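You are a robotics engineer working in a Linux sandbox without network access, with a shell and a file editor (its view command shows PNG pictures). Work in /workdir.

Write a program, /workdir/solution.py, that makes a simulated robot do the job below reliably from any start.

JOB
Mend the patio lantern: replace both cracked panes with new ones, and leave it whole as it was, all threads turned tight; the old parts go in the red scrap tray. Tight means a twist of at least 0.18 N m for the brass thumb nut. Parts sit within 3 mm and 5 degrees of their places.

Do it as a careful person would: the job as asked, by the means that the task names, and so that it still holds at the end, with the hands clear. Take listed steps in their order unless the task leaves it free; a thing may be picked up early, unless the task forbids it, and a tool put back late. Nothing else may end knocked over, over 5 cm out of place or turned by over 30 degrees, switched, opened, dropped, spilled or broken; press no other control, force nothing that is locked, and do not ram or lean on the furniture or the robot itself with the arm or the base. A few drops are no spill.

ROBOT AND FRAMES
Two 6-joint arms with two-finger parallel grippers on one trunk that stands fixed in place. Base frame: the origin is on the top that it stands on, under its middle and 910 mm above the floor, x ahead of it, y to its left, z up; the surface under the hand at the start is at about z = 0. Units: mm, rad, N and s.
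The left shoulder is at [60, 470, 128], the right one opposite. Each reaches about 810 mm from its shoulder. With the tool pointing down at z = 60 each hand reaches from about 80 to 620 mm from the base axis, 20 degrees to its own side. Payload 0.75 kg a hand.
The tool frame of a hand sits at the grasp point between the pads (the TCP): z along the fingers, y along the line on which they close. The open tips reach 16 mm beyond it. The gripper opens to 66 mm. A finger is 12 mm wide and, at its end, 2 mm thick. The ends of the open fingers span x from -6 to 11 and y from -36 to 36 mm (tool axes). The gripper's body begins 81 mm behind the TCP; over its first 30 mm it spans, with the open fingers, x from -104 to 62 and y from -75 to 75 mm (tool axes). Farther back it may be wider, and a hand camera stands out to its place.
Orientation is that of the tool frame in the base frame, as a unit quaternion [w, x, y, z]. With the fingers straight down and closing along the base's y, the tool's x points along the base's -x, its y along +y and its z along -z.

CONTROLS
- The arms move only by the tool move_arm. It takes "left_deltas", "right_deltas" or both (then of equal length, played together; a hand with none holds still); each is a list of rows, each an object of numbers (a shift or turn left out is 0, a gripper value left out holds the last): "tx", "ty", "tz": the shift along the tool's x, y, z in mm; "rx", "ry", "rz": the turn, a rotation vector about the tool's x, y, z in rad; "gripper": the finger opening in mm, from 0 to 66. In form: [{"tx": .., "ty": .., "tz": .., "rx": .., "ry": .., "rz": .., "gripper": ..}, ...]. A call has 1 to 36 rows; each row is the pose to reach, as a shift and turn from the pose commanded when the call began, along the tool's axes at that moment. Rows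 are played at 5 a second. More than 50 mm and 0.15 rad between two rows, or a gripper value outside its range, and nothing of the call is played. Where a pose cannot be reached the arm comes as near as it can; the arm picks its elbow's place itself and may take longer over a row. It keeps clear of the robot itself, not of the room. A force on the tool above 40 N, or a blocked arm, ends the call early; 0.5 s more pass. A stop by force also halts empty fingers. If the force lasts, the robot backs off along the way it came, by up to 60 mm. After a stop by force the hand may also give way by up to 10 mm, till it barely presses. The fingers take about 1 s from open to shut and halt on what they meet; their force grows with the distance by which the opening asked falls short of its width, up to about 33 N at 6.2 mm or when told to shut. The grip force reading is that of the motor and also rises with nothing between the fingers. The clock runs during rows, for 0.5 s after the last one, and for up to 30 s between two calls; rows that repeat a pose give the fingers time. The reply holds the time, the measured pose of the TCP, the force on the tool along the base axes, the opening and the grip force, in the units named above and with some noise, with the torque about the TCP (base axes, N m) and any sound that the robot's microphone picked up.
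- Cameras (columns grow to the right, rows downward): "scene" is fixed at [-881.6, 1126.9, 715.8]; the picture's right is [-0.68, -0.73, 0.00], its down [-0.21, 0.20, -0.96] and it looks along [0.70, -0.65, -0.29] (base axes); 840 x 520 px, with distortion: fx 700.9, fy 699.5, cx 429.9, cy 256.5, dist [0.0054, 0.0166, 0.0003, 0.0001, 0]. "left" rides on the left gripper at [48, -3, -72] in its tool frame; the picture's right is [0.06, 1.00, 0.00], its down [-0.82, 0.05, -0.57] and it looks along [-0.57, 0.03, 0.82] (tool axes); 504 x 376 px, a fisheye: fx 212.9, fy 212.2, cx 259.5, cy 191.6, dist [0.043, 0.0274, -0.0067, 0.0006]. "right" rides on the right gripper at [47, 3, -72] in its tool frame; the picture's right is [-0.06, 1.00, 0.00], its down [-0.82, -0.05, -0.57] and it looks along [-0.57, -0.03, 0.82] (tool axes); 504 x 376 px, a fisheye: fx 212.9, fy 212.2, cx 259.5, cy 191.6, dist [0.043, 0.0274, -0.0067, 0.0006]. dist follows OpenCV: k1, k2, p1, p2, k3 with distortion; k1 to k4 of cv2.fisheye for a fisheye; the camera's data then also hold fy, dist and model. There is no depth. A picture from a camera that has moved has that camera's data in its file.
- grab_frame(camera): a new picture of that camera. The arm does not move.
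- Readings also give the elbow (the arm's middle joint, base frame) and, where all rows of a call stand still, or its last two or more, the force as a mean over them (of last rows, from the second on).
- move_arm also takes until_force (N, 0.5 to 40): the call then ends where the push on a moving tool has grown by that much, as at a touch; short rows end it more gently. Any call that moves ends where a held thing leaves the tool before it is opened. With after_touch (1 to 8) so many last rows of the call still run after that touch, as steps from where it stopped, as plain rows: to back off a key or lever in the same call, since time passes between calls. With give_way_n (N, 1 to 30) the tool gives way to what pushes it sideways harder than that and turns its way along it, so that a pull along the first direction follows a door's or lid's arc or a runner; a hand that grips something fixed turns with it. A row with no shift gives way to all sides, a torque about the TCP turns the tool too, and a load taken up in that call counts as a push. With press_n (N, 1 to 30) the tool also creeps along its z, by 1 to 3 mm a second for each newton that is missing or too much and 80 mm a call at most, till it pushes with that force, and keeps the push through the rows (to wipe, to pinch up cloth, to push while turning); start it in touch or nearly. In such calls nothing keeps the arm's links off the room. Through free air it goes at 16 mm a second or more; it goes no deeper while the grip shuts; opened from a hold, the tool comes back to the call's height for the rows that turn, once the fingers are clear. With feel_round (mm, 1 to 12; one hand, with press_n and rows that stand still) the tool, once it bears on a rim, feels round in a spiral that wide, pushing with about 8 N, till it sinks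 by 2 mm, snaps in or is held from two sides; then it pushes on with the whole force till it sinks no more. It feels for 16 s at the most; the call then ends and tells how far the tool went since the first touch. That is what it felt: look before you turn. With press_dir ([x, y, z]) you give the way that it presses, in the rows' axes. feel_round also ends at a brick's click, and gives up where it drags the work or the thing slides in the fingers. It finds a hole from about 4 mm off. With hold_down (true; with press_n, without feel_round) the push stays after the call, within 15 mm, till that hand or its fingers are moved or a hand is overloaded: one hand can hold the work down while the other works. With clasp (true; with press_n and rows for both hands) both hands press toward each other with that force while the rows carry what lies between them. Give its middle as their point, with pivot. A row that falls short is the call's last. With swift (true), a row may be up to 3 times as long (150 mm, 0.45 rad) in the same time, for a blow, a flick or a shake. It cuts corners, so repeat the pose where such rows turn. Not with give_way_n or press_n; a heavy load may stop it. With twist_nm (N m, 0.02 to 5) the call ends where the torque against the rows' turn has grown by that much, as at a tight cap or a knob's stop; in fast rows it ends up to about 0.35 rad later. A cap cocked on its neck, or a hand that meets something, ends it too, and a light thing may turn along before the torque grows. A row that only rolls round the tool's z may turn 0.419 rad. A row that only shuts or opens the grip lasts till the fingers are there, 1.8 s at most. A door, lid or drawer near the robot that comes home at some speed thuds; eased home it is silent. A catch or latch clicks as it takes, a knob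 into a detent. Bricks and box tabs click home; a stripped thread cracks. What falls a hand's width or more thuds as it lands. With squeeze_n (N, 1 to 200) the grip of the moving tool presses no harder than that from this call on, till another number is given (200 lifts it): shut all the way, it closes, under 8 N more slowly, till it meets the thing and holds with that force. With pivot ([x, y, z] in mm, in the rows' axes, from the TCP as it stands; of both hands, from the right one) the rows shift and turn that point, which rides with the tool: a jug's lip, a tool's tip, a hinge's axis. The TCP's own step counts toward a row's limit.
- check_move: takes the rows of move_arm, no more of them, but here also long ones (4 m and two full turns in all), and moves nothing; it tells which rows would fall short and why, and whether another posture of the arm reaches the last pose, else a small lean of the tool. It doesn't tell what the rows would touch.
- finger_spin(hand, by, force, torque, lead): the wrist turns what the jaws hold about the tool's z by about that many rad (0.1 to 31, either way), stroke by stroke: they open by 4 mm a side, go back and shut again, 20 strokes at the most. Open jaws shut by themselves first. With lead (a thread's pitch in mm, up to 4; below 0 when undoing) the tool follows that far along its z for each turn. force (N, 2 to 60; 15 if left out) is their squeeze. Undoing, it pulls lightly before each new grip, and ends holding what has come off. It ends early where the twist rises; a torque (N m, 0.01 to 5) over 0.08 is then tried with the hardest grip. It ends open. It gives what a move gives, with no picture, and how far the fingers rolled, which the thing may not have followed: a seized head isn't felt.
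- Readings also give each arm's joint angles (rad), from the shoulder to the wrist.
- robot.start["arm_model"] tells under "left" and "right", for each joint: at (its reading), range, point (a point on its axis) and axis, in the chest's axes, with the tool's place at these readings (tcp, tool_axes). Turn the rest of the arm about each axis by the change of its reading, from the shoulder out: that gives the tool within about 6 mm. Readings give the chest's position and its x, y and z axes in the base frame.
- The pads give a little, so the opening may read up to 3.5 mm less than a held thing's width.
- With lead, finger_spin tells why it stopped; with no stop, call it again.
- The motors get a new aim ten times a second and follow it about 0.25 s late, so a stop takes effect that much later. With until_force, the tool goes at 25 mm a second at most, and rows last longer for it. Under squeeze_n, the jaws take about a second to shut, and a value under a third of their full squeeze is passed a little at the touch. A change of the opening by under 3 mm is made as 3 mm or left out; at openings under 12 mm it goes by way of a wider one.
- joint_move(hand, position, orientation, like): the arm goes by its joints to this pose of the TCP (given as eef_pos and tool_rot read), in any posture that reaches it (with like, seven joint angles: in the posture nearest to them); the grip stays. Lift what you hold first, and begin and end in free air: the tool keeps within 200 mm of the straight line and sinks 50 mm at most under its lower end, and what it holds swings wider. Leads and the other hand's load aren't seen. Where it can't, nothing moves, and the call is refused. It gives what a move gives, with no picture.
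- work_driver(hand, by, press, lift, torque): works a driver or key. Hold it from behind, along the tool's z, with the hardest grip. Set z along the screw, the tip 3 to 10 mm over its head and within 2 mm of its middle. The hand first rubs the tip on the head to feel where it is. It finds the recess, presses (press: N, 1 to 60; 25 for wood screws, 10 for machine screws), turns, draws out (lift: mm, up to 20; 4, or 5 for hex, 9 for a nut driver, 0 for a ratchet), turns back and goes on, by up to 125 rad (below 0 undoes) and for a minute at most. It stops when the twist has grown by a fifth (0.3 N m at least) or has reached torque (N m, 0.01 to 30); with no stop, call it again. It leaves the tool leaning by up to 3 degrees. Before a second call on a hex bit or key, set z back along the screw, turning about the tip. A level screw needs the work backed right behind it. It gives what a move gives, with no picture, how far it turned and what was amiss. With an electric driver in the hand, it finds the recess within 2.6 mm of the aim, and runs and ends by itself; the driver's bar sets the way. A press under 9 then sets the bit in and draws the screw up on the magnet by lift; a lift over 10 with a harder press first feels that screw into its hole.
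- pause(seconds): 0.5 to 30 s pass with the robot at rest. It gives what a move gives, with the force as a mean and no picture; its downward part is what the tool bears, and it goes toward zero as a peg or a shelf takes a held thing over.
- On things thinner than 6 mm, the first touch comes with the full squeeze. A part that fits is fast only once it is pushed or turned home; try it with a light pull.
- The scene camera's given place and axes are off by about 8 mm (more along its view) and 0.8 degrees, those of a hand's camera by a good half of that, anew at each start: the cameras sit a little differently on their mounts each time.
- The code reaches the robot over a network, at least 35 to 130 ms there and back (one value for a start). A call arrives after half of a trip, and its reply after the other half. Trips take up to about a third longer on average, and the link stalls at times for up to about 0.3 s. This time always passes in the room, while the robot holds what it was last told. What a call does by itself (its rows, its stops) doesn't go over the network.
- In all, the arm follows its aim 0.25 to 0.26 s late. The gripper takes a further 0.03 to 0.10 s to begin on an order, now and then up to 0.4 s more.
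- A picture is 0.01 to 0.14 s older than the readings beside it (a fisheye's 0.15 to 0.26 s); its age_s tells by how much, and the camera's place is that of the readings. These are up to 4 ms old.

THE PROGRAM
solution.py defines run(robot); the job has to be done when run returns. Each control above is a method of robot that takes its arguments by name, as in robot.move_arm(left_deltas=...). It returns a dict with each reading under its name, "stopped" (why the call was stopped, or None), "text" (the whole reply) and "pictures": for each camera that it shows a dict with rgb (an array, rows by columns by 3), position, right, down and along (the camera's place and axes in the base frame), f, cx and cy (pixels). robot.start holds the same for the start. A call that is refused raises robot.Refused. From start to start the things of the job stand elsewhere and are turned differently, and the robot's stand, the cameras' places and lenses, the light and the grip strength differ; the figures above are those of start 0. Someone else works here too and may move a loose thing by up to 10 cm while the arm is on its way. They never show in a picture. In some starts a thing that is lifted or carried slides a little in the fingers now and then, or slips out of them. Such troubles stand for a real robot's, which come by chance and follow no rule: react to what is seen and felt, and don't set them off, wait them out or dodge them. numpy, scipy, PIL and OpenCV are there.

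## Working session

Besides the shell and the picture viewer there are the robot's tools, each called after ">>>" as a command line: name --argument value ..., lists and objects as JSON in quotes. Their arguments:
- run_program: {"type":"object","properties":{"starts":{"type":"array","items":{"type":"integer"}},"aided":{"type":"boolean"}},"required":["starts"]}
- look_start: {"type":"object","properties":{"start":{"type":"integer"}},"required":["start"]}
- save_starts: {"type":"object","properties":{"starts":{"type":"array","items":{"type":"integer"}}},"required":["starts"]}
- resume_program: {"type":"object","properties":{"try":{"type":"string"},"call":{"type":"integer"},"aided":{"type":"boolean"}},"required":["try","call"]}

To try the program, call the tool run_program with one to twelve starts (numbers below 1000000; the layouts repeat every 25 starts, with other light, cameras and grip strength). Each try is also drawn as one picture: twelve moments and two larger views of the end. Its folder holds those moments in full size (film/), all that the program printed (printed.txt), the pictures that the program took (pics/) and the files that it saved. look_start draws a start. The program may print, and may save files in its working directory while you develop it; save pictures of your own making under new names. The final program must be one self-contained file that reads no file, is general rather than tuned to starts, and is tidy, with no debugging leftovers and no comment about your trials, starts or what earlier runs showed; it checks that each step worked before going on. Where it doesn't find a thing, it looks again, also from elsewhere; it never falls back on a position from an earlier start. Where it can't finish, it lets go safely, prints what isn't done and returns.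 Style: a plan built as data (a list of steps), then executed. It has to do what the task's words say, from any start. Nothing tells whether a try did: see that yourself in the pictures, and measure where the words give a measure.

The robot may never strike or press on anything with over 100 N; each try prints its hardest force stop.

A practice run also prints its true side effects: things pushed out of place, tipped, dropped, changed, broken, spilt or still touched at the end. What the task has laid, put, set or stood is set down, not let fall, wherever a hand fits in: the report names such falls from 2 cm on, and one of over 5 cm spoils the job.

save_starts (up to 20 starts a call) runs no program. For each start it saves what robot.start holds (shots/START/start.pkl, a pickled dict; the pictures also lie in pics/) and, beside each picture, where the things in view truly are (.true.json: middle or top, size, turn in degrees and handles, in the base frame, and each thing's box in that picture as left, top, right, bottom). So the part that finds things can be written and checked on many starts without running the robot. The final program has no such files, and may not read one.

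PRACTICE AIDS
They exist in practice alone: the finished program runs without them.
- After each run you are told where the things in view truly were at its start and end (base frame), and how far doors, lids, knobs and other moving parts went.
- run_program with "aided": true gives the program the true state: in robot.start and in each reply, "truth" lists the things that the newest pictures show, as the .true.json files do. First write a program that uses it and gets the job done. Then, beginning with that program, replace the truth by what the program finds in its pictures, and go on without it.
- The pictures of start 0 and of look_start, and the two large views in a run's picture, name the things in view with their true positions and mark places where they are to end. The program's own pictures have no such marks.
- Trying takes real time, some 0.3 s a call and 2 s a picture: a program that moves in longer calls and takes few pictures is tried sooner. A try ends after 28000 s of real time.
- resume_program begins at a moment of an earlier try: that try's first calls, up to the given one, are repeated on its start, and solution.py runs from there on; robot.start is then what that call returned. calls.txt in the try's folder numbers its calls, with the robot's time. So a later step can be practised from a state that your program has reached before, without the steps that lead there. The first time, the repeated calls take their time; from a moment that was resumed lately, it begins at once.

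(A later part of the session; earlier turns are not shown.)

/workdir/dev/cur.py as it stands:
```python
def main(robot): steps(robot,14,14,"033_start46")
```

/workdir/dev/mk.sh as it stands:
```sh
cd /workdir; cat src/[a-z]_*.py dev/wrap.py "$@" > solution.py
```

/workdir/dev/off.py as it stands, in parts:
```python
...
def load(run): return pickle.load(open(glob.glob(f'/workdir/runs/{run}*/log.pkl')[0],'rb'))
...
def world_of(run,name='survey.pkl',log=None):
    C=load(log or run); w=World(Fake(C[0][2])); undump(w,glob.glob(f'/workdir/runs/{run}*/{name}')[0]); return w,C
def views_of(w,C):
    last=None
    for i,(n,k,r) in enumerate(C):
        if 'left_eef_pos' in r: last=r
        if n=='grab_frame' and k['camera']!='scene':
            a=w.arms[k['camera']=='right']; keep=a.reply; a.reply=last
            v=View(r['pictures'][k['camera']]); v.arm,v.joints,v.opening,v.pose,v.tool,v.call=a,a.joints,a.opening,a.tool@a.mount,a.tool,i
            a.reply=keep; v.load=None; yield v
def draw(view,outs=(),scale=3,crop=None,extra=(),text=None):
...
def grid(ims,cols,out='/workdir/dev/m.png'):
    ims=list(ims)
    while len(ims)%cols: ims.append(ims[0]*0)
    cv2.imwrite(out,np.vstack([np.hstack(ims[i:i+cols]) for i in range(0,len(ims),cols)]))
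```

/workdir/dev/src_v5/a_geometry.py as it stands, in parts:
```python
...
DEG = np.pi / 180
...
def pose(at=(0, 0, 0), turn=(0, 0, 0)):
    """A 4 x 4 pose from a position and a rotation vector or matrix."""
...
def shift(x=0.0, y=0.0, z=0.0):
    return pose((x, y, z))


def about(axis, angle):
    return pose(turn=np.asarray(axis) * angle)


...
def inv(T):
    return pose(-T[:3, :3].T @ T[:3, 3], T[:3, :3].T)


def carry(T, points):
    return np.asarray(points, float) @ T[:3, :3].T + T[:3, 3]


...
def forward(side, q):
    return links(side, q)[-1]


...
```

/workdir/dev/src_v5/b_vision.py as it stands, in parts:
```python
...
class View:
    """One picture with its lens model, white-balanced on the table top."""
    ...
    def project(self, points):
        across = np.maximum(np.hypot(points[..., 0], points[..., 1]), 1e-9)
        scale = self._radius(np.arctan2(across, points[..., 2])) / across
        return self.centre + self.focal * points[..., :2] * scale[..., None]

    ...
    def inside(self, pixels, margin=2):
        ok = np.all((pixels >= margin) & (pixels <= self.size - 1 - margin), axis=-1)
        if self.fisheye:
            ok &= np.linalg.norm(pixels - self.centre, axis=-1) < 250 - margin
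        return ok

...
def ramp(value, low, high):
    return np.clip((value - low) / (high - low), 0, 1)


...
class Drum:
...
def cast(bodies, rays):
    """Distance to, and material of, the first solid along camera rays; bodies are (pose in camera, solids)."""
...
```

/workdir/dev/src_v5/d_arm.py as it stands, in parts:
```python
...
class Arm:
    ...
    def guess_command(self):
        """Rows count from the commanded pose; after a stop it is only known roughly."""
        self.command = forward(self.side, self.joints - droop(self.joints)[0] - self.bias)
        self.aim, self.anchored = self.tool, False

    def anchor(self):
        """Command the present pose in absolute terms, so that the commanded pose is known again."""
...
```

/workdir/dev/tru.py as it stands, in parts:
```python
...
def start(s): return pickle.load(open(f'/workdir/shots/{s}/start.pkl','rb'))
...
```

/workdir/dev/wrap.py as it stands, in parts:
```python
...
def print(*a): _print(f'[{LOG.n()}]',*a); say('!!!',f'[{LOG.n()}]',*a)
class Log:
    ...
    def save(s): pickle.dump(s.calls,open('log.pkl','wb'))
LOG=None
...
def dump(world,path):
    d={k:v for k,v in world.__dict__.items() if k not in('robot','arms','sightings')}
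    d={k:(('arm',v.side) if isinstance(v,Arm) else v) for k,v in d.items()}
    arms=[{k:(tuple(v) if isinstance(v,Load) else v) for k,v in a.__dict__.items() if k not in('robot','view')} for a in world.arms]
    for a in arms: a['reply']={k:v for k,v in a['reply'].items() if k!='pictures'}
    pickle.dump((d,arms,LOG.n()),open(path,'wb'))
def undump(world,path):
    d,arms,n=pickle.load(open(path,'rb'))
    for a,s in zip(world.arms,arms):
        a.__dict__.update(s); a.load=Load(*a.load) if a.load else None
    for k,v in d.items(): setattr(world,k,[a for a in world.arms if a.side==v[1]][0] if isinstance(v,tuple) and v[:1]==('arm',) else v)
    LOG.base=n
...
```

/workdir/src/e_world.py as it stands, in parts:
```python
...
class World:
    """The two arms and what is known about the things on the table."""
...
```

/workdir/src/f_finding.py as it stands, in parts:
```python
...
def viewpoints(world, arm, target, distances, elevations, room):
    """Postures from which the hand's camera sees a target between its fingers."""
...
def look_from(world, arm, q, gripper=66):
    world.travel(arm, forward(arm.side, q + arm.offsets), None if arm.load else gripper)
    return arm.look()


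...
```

```bash
cd /workdir && ls runs | tr '\n' ' '; echo; grep -l "slipped" runs/*/printed.txt | while read f; do echo "$f: $(grep slipped $f | cut -c1-90 | tr '\n' ';')"; done
```

```text
003_start6 004_start1 004_start10 004_start13 005_start1 006_start18 006_start7 007_start20 007_start6 008_start2 009_start2 010_start2 011_start2 012_start2 013_start13 013_start2 014_start8 015_start8 016_start8 017_start8 018_start8 019_start8 020_start8 021_start3 022_start3 023_start12 024_start12 025_start1 025_start4 025_start5 025_start7 026_start1 026_start15 026_start18 026_start3 026_start4 026_start5 026_start7 026_start8 027_start0 027_start1 027_start15 027_start18 027_start2 027_start3 027_start4 027_start7 028_start1 029_start1 030_start3 031_start3 032_start26 032_start31 032_start34 032_start35 032_start36 032_start38 032_start39 032_start41 033_start31 033_start35 033_start42 033_start44 033_start45 033_start46 033_start47 033_start48 033_start49 034_start46 035_start50 035_start51 035_start52 035_start53 035_start54 035_start55 035_start56 035_start57 035_start58 035_start59 035_start60 035_start61 
runs/026_start3/printed.txt: [505] put back the frame: the frame has slipped out of the fingers;[506] put back the frame: the frame has slipped out of the fingers;[507] put back the frame: the frame has slipped out of the fingers;
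runs/032_start38/printed.txt: [555] put back the frame: the frame has slipped out of the fingers;
runs/032_start39/printed.txt: [585] put back the frame: the frame has slipped out of the fingers;[636] put back the frame: the frame has slipped out of the fingers;
runs/033_start46/printed.txt: [255] take off the frame: the frame has slipped out of the fingers;
runs/035_start50/printed.txt: [154] take off the first nut: the first nut has slipped out of the fingers;
runs/035_start54/printed.txt: [213] take off the second nut: the second nut has slipped out of the fingers;
runs/035_start56/printed.txt: [132] take off the first nut: the first nut has slipped out of the fingers;
runs/035_start57/printed.txt: [227] take off the second nut: the second nut has slipped out of the fingers;
```

```bash
cd /workdir && cat dev/off.py; ls runs/035_start50/pics | tail -n 22 | tr '\n' ' '; echo; ls runs/035_start56/pics | tail -n 44 | tr '\n' ' '; python3 - <<'E'
exec(open('/workdir/dev/off.py').read())
from PIL import Image
tiles=[]
for run,side,idx,at in (('035_start50','left',(167,170,173),(574,154,9)),('035_start56','right',(136,139,142),(385,-398,12)),('035_start57','left',(233,236,183),(343,681,9))):
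    C=pickle.load(open(f'/workdir/runs/{run}/log.pkl','rb'))
    row=[]
    for i in idx:
        p=C[i][2]['pictures'][side]; v=View(p)
        a=at if i!=183 else (273,680,9)
        px=v.project(carry(inv(v.pose),np.array([a],float)))[0].astype(int)
        im=np.pad(p['rgb'],((80,80),(80,80),(0,0)))[px[1]+20:px[1]+140,px[0]+20:px[0]+140]
        row.append(cv2.resize(im,(420,420),interpolation=cv2.INTER_CUBIC))
    tiles.append(np.hstack(row))
Image.fromarray(np.vstack(tiles)).save('/workdir/dev/fallen.png')
E
```

```text
"offline harness: all of src + helpers"
import glob,pickle,sys,time
for f in sorted(glob.glob('/workdir/src/[a-z]_*.py')): exec(compile(open(f).read(),f,'exec'))
np.set_printoptions(precision=2,suppress=True,linewidth=190)
def load(run): return pickle.load(open(glob.glob(f'/workdir/runs/{run}*/log.pkl')[0],'rb'))
def P(T): return f'({T[0,3]:.1f},{T[1,3]:.1f},{T[2,3]:.1f} yaw {yaw_of(T)/DEG:.1f} tilt {tilt_of(T)/DEG:.1f})'
class Fake:
    def __init__(s,start): s.start=start
def undump(world,path):
    d,arms,*_=pickle.load(open(path,'rb'))
    for a,s in zip(world.arms,arms):
        a.__dict__.update(s); a.load=Load(*a.load) if a.load else None
    for k,v in d.items(): setattr(world,k,[a for a in world.arms if a.side==v[1]][0] if isinstance(v,tuple) and v[:1]==('arm',) else v)
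def world_of(run,name='survey.pkl',log=None):
    C=load(log or run); w=World(Fake(C[0][2])); undump(w,glob.glob(f'/workdir/runs/{run}*/{name}')[0]); return w,C
def views_of(w,C):
    last=None
    for i,(n,k,r) in enumerate(C):
        if 'left_eef_pos' in r: last=r
        if n=='grab_frame' and k['camera']!='scene':
            a=w.arms[k['camera']=='right']; keep=a.reply; a.reply=last
            v=View(r['pictures'][k['camera']]); v.arm,v.joints,v.opening,v.pose,v.tool,v.call=a,a.joints,a.opening,a.tool@a.mount,a.tool,i
            a.reply=keep; v.load=None; yield v
def draw(view,outs=(),scale=3,crop=None,extra=(),text=None):
    im=np.clip(view.rgb[...,::-1]*190,0,255).astype(np.uint8)
    im=cv2.resize(im,None,fx=scale,fy=scale,interpolation=cv2.INTER_CUBIC)
    Q=lambda p:tuple(int(v) for v in np.round(((p+0.5)*scale-0.5)*16))
    for o,T in outs:
        e=o.misfit(T)
        for p,r in zip(view.project(carry(T,o.points)),e):
            cv2.circle(im,Q(p),20,(0,255,0) if abs(r)<0.5 else (0,255,255) if abs(r)<1 else (0,0,255),-1,cv2.LINE_AA,4)
    for p in extra: cv2.circle(im,Q(p),20,(255,0,255),-1,cv2.LINE_AA,4)
    if crop: im=im[int(crop[1]*scale):int(crop[3]*scale),int(crop[0]*scale):int(crop[2]*scale)].copy()
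    if text: cv2.putText(im,str(text),(4,16),0,0.55,(0,255,255),2)
    return im
def grid(ims,cols,out='/workdir/dev/m.png'):
    ims=list(ims)
    while len(ims)%cols: ims.append(ims[0]*0)
    cv2.imwrite(out,np.vstack([np.hstack(ims[i:i+cols]) for i in range(0,len(ims),cols)]))
126_left.json 126_left.png 143_left.json 143_left.png 148_left.json 148_left.png 191_left.json 191_left.png 194_left.json 194_left.png 197_left.json 197_left.png 200_left.json 200_left.png 204_left.json 204_left.png 207_left.json 207_left.png 210_left.json 210_left.png 213_left.json 213_left.png 
116_right.json 116_right.png 123_right.json 123_right.png 167_right.json 167_right.png 170_right.json 170_right.png 174_right.json 174_right.png 177_right.json 177_right.png 180_right.json 180_right.png 183_right.json 183_right.png 187_right.json 187_right.png 190_right.json 190_right.png 193_right.json 193_right.png 196_right.json 196_right.png 200_right.json 200_right.png 204_right.json 204_right.png 207_right.json 207_right.png 211_right.json 211_right.png 214_right.json 214_right.png 217_right.json 217_right.png 220_right.json 220_right.png 224_right.json 224_right.png 227_right.json 227_right.png 230_right.json 230_right.png 
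```

View /workdir/runs/035_start50/film.png

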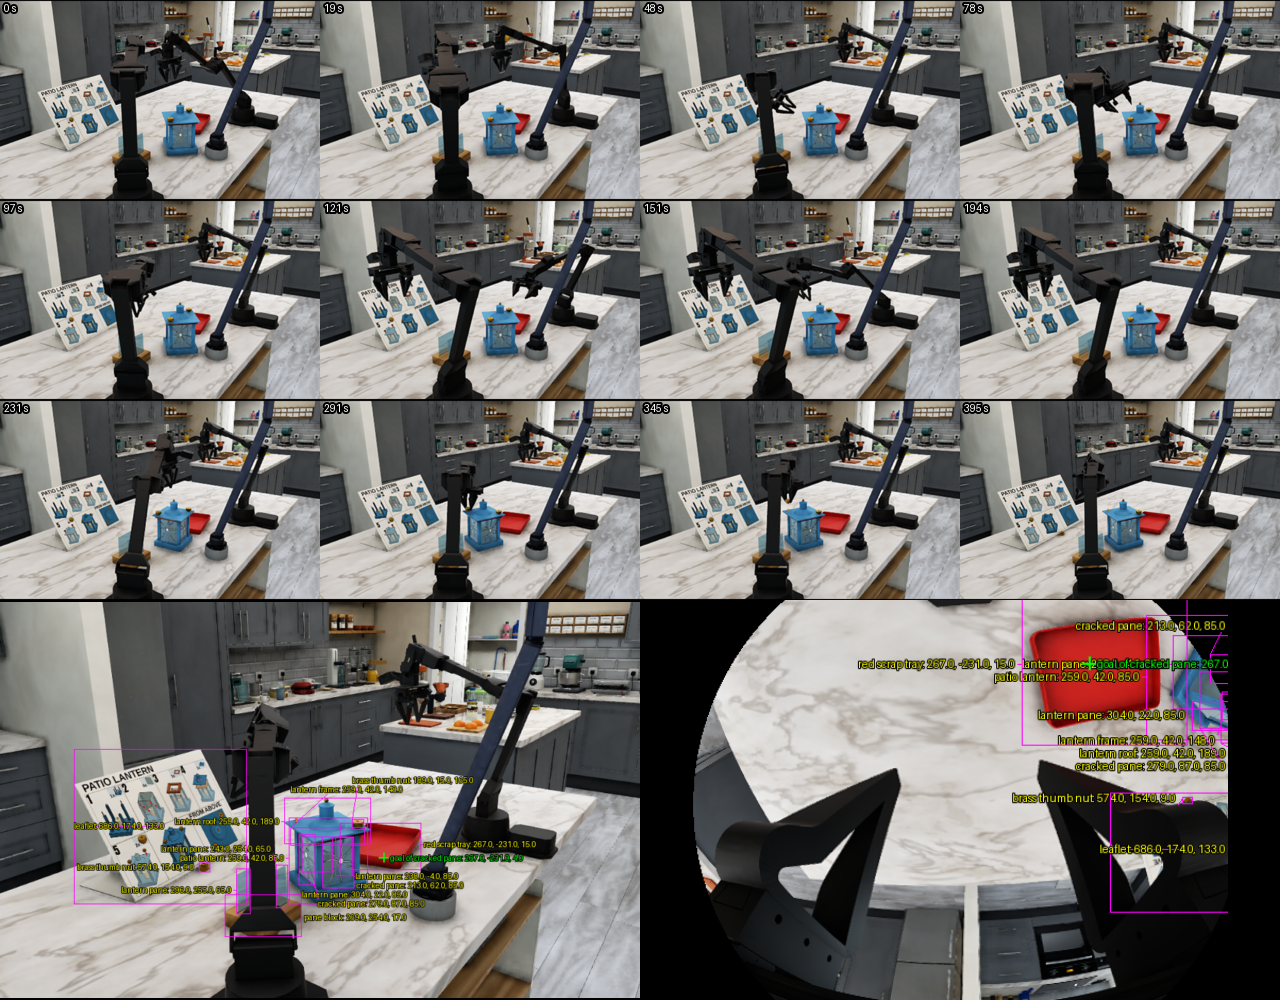

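View /workdir/dev/fallen.png

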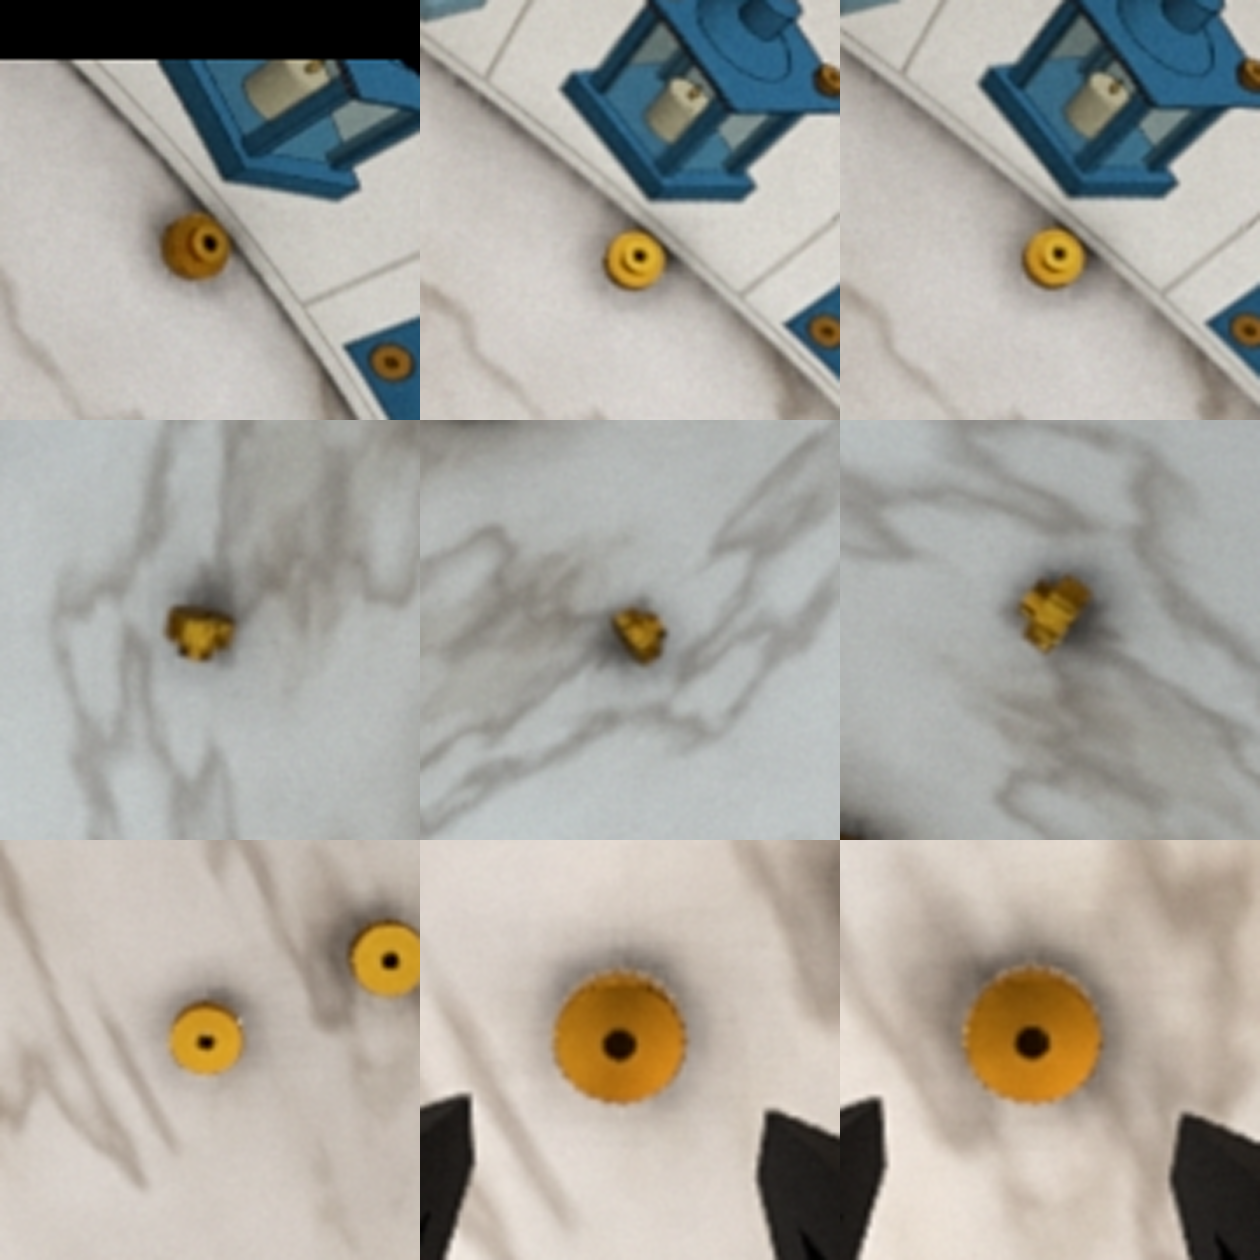

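```bash
cd /workdir && ls shots | tr '\n' ' '; python3 - <<'E'
import json,glob,collections
seen={}
for d in sorted(glob.glob('shots/*'),key=lambda s:int(s.split('/')[1])):
    items={}
    for f in glob.glob(d+'/pics/*.true.json'):
        j=json.load(open(f))
        for t in (j if isinstance(j,list) else j.get('things',j)):
            if not any(k in t['name'] for k in ('pane','lantern','nut','tray')): items[t['name']]=(t.get('centre'),t.get('size'),t.get('yaw'))
    print(d,items)
E
python3 - <<'E'
import pickle
C=pickle.load(open('/workdir/runs/035_start56/log.pkl','rb'))
print([t for t in C[139][2]['truth'] if 'nut' in t['name']])
E
```

```text
0 1 10 11 12 13 14 15 16 17 18 19 2 20 21 22 23 24 3 4 5 6 7 8 9 shots/0 {'leaflet': ([685.0, 174.0, 133.0], [420.0, 193.0, 265.0], -82.0)}
shots/1 {}
shots/2 {}
shots/3 {}
shots/4 {}
shots/5 {}
shots/6 {}
shots/7 {}
shots/8 {}
shots/9 {}
shots/10 {}
shots/11 {}
shots/12 {}
shots/13 {}
shots/14 {}
shots/15 {}
shots/16 {}
shots/17 {}
shots/18 {}
shots/19 {}
shots/20 {}
shots/21 {}
shots/22 {}
shots/23 {}
shots/24 {}
[{'name': 'brass thumb nut', 'centre': [385.0, -398.0, 12.0], 'size': [26.0, 26.0, 17.0], 'yaw': -14.0, 'tilt': 90, 'foot_top_z': [-5.0, 29.0]}, {'name': 'brass thumb nut', 'centre': [224.0, -23.0, 165.0], 'size': [26.0, 26.0, 17.0], 'yaw': 32.0, 'tilt': 0, 'foot_top_z': [157.0, 174.0]}]
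```

```bash
cd /workdir && python3 - <<'E'
exec(open('/workdir/dev/off.py').read())
ims=[]
for s in (1,2,3,4,6,7,9,12,15):
    st=pickle.load(open(f'shots/{s}/start.pkl','rb'))
    v=View(st['pictures']['scene'])
    im=st['pictures']['scene']['rgb'][...,::-1].copy()
    for x in (-200,0,560,800,1000):
        for y in range(-1200,1201,50):
            p=v.project(carry(inv(v.pose),np.array([[x,y,0.]])))[0]
            cv2.circle(im,tuple(int(a) for a in p),2 if y%400 else 4,(0,0,255) if x==560 else (255,0,0),-1)
    ims.append(cv2.resize(im,(630,390),interpolation=cv2.INTER_AREA))
grid(ims,3)
E
```

```text
(no output)
```

View /workdir/dev/m.png

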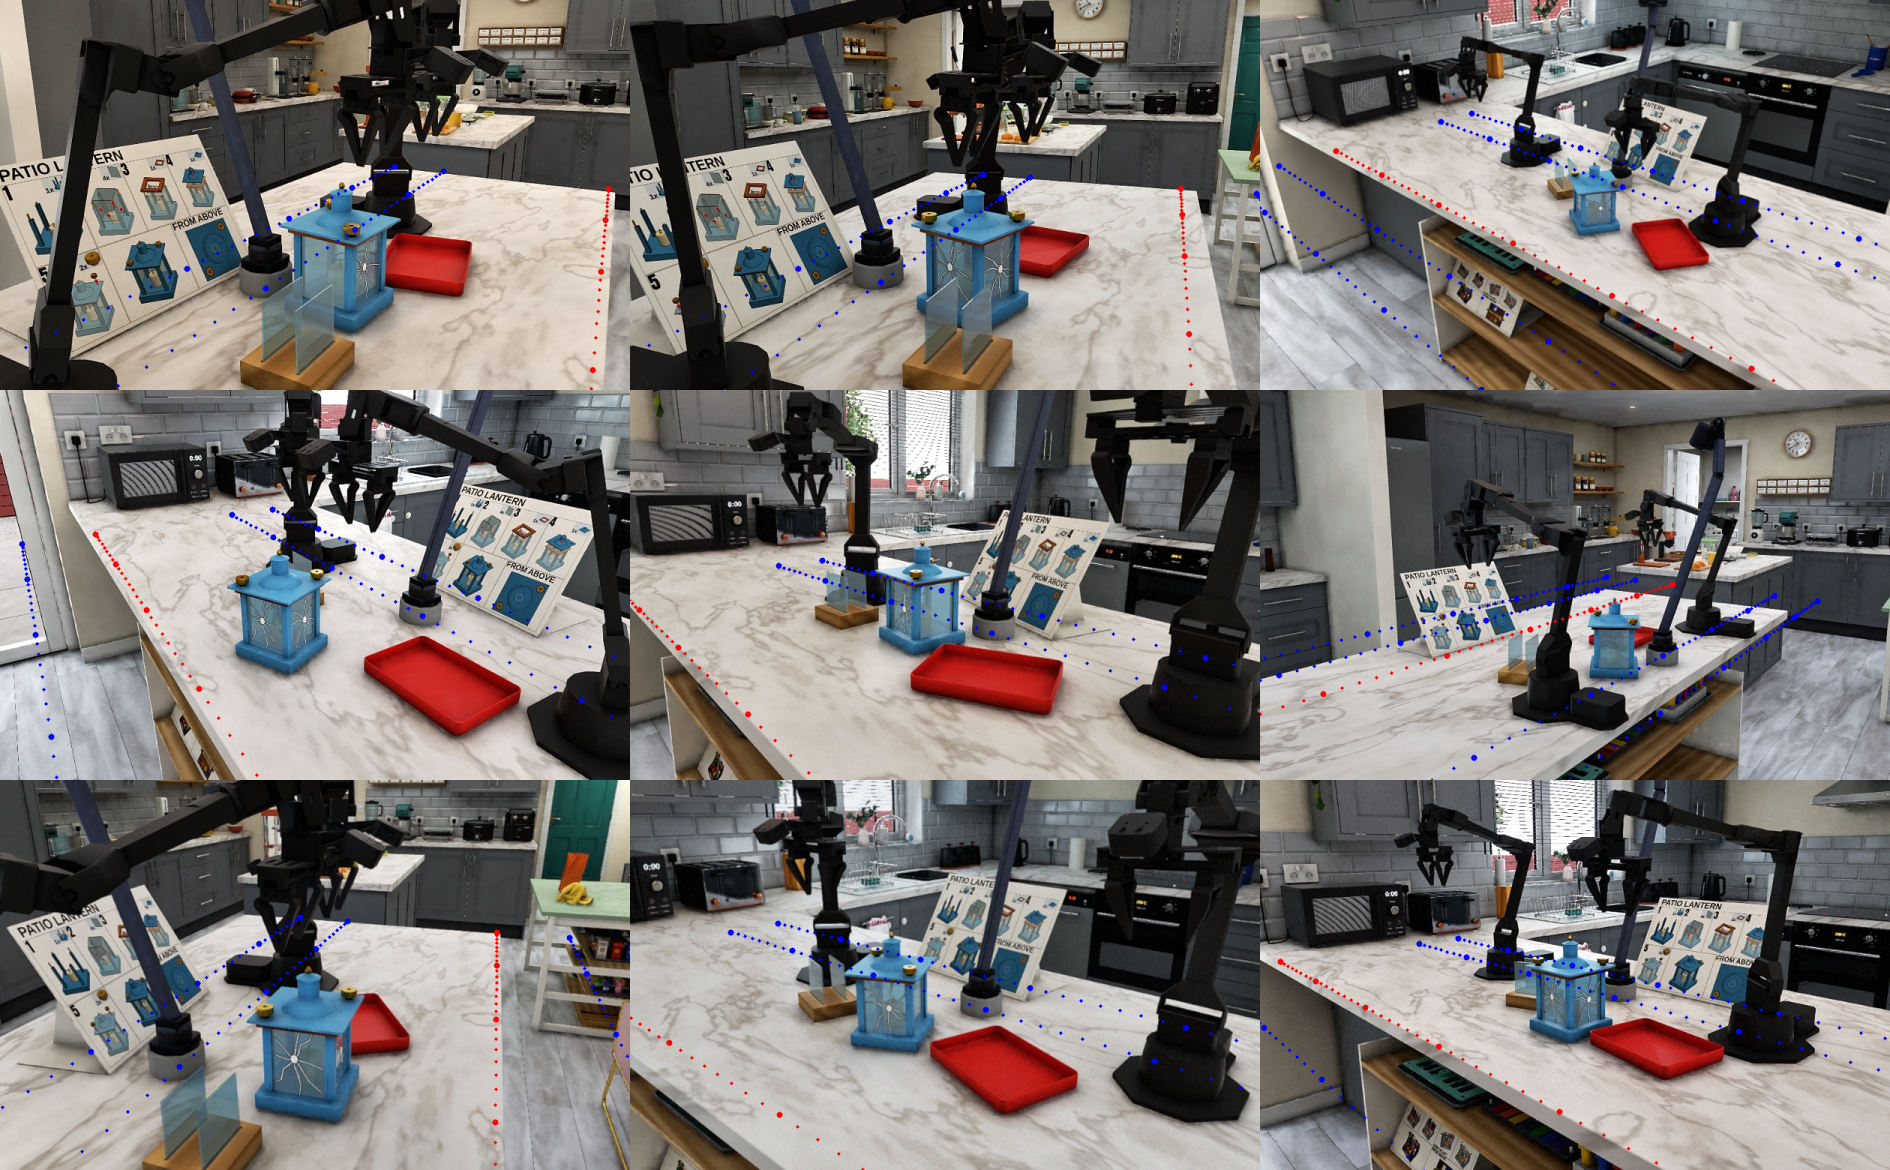

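```bash
cd /workdir && cat dev/res.py; grep -n "" runs/035_start56/calls.txt | sed -n '130,137p' | cut -c1-150; cat > dev/x1.py <<'E'
def main(robot):
    w=World(robot); undump(w,'/workdir/runs/035_start56/step3.pkl'); LOG.base=133
    del w.mounted['first nut']
    for a in w.arms: a.reply=robot.start; a.guess_command(); a.anchor()
    arm=w.worker; target=np.array([388.,-398,12])
    qs=viewpoints(w,arm,target,(125,150),(90,65,45,30),12)
    cams=np.array([(forward(arm.side,q+arm.offsets)@arm.mount)[:3,3] for q in qs])
    used=[]
    for k in range(9):
        d=[min([np.linalg.norm(c-cams[u]) for u in used],default=c[2])-8*np.linalg.norm(q-arm.joints) for c,q in zip(cams,qs)]
        used.append(int(np.argmax(d)))
        look_from(w,arm,qs[used[-1]])
    dump(w,'step3.pkl')
E
sh dev/mk.sh dev/x1.py
```

```text
import sys,re,glob,os
run,first=sys.argv[1],int(sys.argv[2]); last=int(sys.argv[3]) if len(sys.argv)>3 else 99
d=glob.glob(f'/workdir/runs/{run}*')[0]
open('/workdir/dev/cur.py','w').write(f'def main(robot): steps(robot,{first},{last},"{os.path.basename(d)}")\n')
os.system('sh /workdir/dev/mk.sh dev/cur.py')
print(os.path.basename(d),[l for l in open(d+'/out.txt') if l.startswith(f'=== STEP {first} ')])
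130:130 306.9 s move_arm
131:131 308.8 s move_arm
132:132 315.8 s move_arm
133:133 316.6 s joint_move
134:134 319.2 s move_arm
135:135 320.3 s pause
136:136 320.3 s grab_frame
137:137 326.3 s move_arm
```

>>> resume_program --try "035_start56" --call 133 --aided true

```text
start 56: the program ran to its end; ended at 396 s after 40 calls; force stops 0; side effects: none; picture: runs/036_start56/film.png
truly, at the start (base frame, mm): patio lantern middle [159.0, -72.0, 85.0], turned -4.0 degrees; lantern pane middle [233.0, -310.0, 65.0], turned 92.0 degrees; lantern pane middle [180.0, -313.0, 65.0], turned 92.0 degrees; lantern pane middle [162.0, -22.0, 85.0], turned -4.0 degrees; lantern pane middle [109.0, -68.0, 85.0], turned 86.0 degrees; lantern frame middle [159.0, -72.0, 148.0], turned -4.0 degrees; lantern roof middle [159.0, -72.0, 189.0], turned -4.0 degrees; brass thumb nut middle [103.0, -120.0, 165.0], turned -4.0 degrees; brass thumb nut middle [215.0, -23.0, 165.0], turned -4.0 degrees; cracked pane middle [155.0, -122.0, 85.0], turned -4.0 degrees; cracked pane middle [209.0, -75.0, 85.0], turned 86.0 degrees; scrap tray top [206.0, 174.0, 4.0], turned 117.0 degrees; pane block middle [207.0, -312.0, 17.0], turned 92.0 degrees
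truly, at the end (base frame, mm): patio lantern middle [207.0, -96.0, 85.0], turned 32.0 degrees; lantern pane middle [233.0, -310.0, 65.0], turned 92.0 degrees; lantern pane middle [180.0, -313.0, 65.0], turned 92.0 degrees; lantern pane middle [181.0, -53.0, 85.0], turned 32.0 degrees; lantern pane middle [165.0, -122.0, 85.0], turned 122.0 degrees; lantern frame middle [207.0, -96.0, 148.0], turned 32.0 degrees; lantern roof middle [207.0, -96.0, 189.0], turned 32.0 degrees; brass thumb nut middle [385.0, -398.0, 12.0], turned -14.0 degrees; brass thumb nut middle [224.0, -23.0, 165.0], turned 32.0 degrees; cracked pane middle [234.0, -138.0, 85.0], turned 32.0 degrees; cracked pane middle [250.0, -69.0, 85.0], turned 122.0 degrees; scrap tray top [206.0, 174.0, 4.0], turned 117.0 degrees; pane block middle [207.0, -312.0, 17.0], turned 92.0 degrees
```

```bash
cd /workdir && python3 - <<'E'
exec(open('/workdir/dev/off.py').read())
w,C=world_of('036_start56','step3.pkl')
ims=[]
for v in views_of(w,C):
    px=v.project(carry(inv(v.pose),np.array([[388,-398,12.]])))[0].astype(int)
    ims.append(draw(v,scale=5,crop=(px[0]-42,px[1]-42,px[0]+42,px[1]+42),text=str(np.round(v.pose[:3,3]-(388,-398,12)))))
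grid(ims,3)
E
```

```text
(no output)
```

View /workdir/dev/m.png

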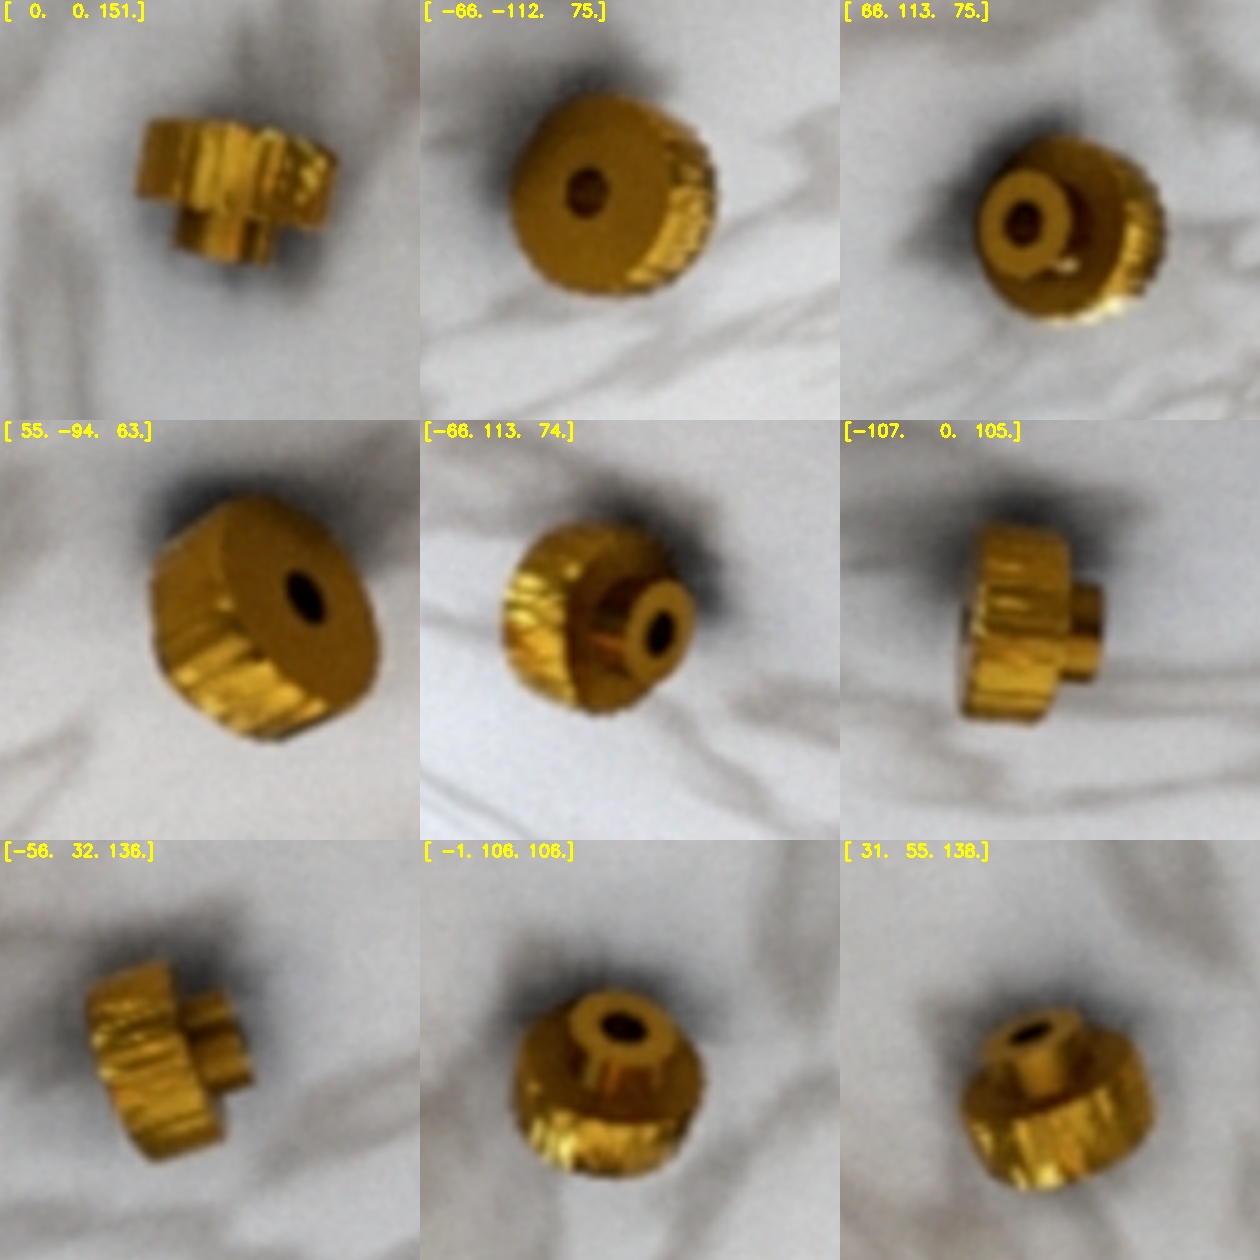

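```bash
cd /workdir && cat > dev/nutm.py <<'E'
NUT_RIMS, WHEEL = ((6.5, 0), (12.6, 6), (12.6, 17)), Z * 11.5
def nut_solids(at):
    return [Drum("brass", at, 12.55, 16.7, 16.8), Drum("brass", at, 12.5, 6, 16.7, traced=False),
            Drum("brass", at, 6.5, 0, 6, traced=False),
            Drum("hole", at, 3.2, 16.8, 16.9), Drum("hole", at, 3.2, -0.1, 0, traced=False)]

def nut_lie(tilt):
    depth = max(radius * abs(np.sin(tilt)) + (WHEEL[2] - z) * np.cos(tilt) for radius, z in NUT_RIMS)
    return shift(z=depth) @ about(Y, tilt) @ pose(-WHEEL)

LIES = [nut_lie(0), nut_lie(np.pi)] + [about(Z, yaw * DEG) @ nut_lie(tilt * DEG) for tilt, yaw in product((45, 90), range(0, 360, 10))]
def soft(view):
    rgb=view.rgb
    yellow = np.minimum(rgb[..., 0], 1.2 * rgb[..., 1])
    return ramp(1 - rgb[..., 2] / (yellow+0.02), LO, HI) * ramp(yellow, D0, D1)
LO,HI,D0,D1=0.2,0.6,0.1,0.25
def match(view, centre, level, like, ret=False):
    ray = view.pose[:3, :3] @ view.rays(centre)
    distance = (level + 11 - view.pose[2, 3]) / ray[2]
    steps = np.linspace(-20, 20, 40) * view.focal[0] / distance
    pixels = centre + np.stack(np.meshgrid(steps, steps), axis=-1).reshape(-1, 2)
    seen = ndimage.map_coordinates(like, pixels.T[::-1], order=1)
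    rays = view.rays(pixels); wr = rays @ view.pose[:3, :3].T
    ground = view.pose[:3, 3] + wr * ((level + 11 - view.pose[2, 3]) / wr[:, 2:])
    solids = nut_solids(np.zeros(3))
    def draw(T): return cast([(inv(view.pose) @ T, solids)], rays)[1] == "brass"
    middle = np.average(ground, axis=0, weights=seen)
    out=[]
    for lie in LIES:
        T = shift(*middle[:2], level) @ lie
        T = pose(middle - ground[draw(T)].mean(axis=0)) @ T
        d = draw(T)
        out.append((1 - np.abs(d - seen).sum() / (d + seen).sum(), T, d))
    if ret: return out, seen
    return out
E
cat > dev/t60.py <<'E'
exec(open('/workdir/dev/off.py').read()); exec(open('/workdir/dev/nutm.py').read())
import os
def collect():
    data=[]
    for run in ['036_start56']+[os.path.basename(d) for d in sorted(glob.glob('/workdir/runs/03[35]_*'))]:
        w,C=world_of(run,'step3.pkl')
        for v in views_of(w,C):
            nuts=[t for t in C[v.call][2].get('truth',[]) if 'nut' in t['name'] and -5<t['centre'][2]<30]
            if not nuts: continue
            like=soft(v)
            core=cv2.morphologyEx((like>0.9).astype(np.uint8),cv2.MORPH_OPEN,np.ones((3,3)))
            _,_,st,cs=cv2.connectedComponentsWithStats(core)
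            for t in nuts:
                c=np.array(t['centre']); d=np.linalg.norm(c-v.pose[:3,3]); px=v.project(carry(inv(v.pose),c[None]))[0]
                if d>450 or not v.inside(px,15) or len(cs)<2 or (c-v.pose[:3,3])[2]/d>-0.4: continue
                k=np.argmin(np.linalg.norm(cs[1:]-px,axis=1))+1
                if np.linalg.norm(cs[k]-px)*d/213>15: print('MISS',run,v.call,round(d)); continue
                v.arm=None
                data.append((run,v,cs[k],t,d))
    return data
data=collect(); pickle.dump([(r,v.__dict__,c,t,d) for r,v,c,t,d in data],open('/workdir/dev/nuts.pkl','wb')); print(len(data))
E
python3 dev/t60.py | tail -n 40
```

```text
MISS 035_start51 575 215
MISS 035_start51 665 179
MISS 035_start52 159 386
MISS 035_start52 250 364
MISS 035_start52 250 385
MISS 035_start52 280 345
MISS 035_start52 280 369
MISS 035_start52 329 340
MISS 035_start52 329 385
MISS 035_start52 388 432
MISS 035_start52 391 408
MISS 035_start52 477 403
MISS 035_start52 477 443
MISS 035_start52 528 376
MISS 035_start52 547 355
MISS 035_start52 547 378
MISS 035_start55 257 446
MISS 035_start55 295 173
MISS 035_start55 330 263
MISS 035_start55 330 306
MISS 035_start55 347 274
MISS 035_start55 347 316
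MISS 035_start55 384 432
MISS 035_start55 384 400
MISS 035_start55 660 271
MISS 035_start55 660 312
MISS 035_start57 648 236
MISS 035_start58 222 361
MISS 035_start58 524 351
MISS 035_start58 542 350
MISS 035_start58 595 409
MISS 035_start59 160 370
MISS 035_start59 389 422
MISS 035_start59 392 398
MISS 035_start61 253 374
MISS 035_start61 253 397
MISS 035_start61 534 366
MISS 035_start61 534 390
MISS 035_start61 538 248
422
```

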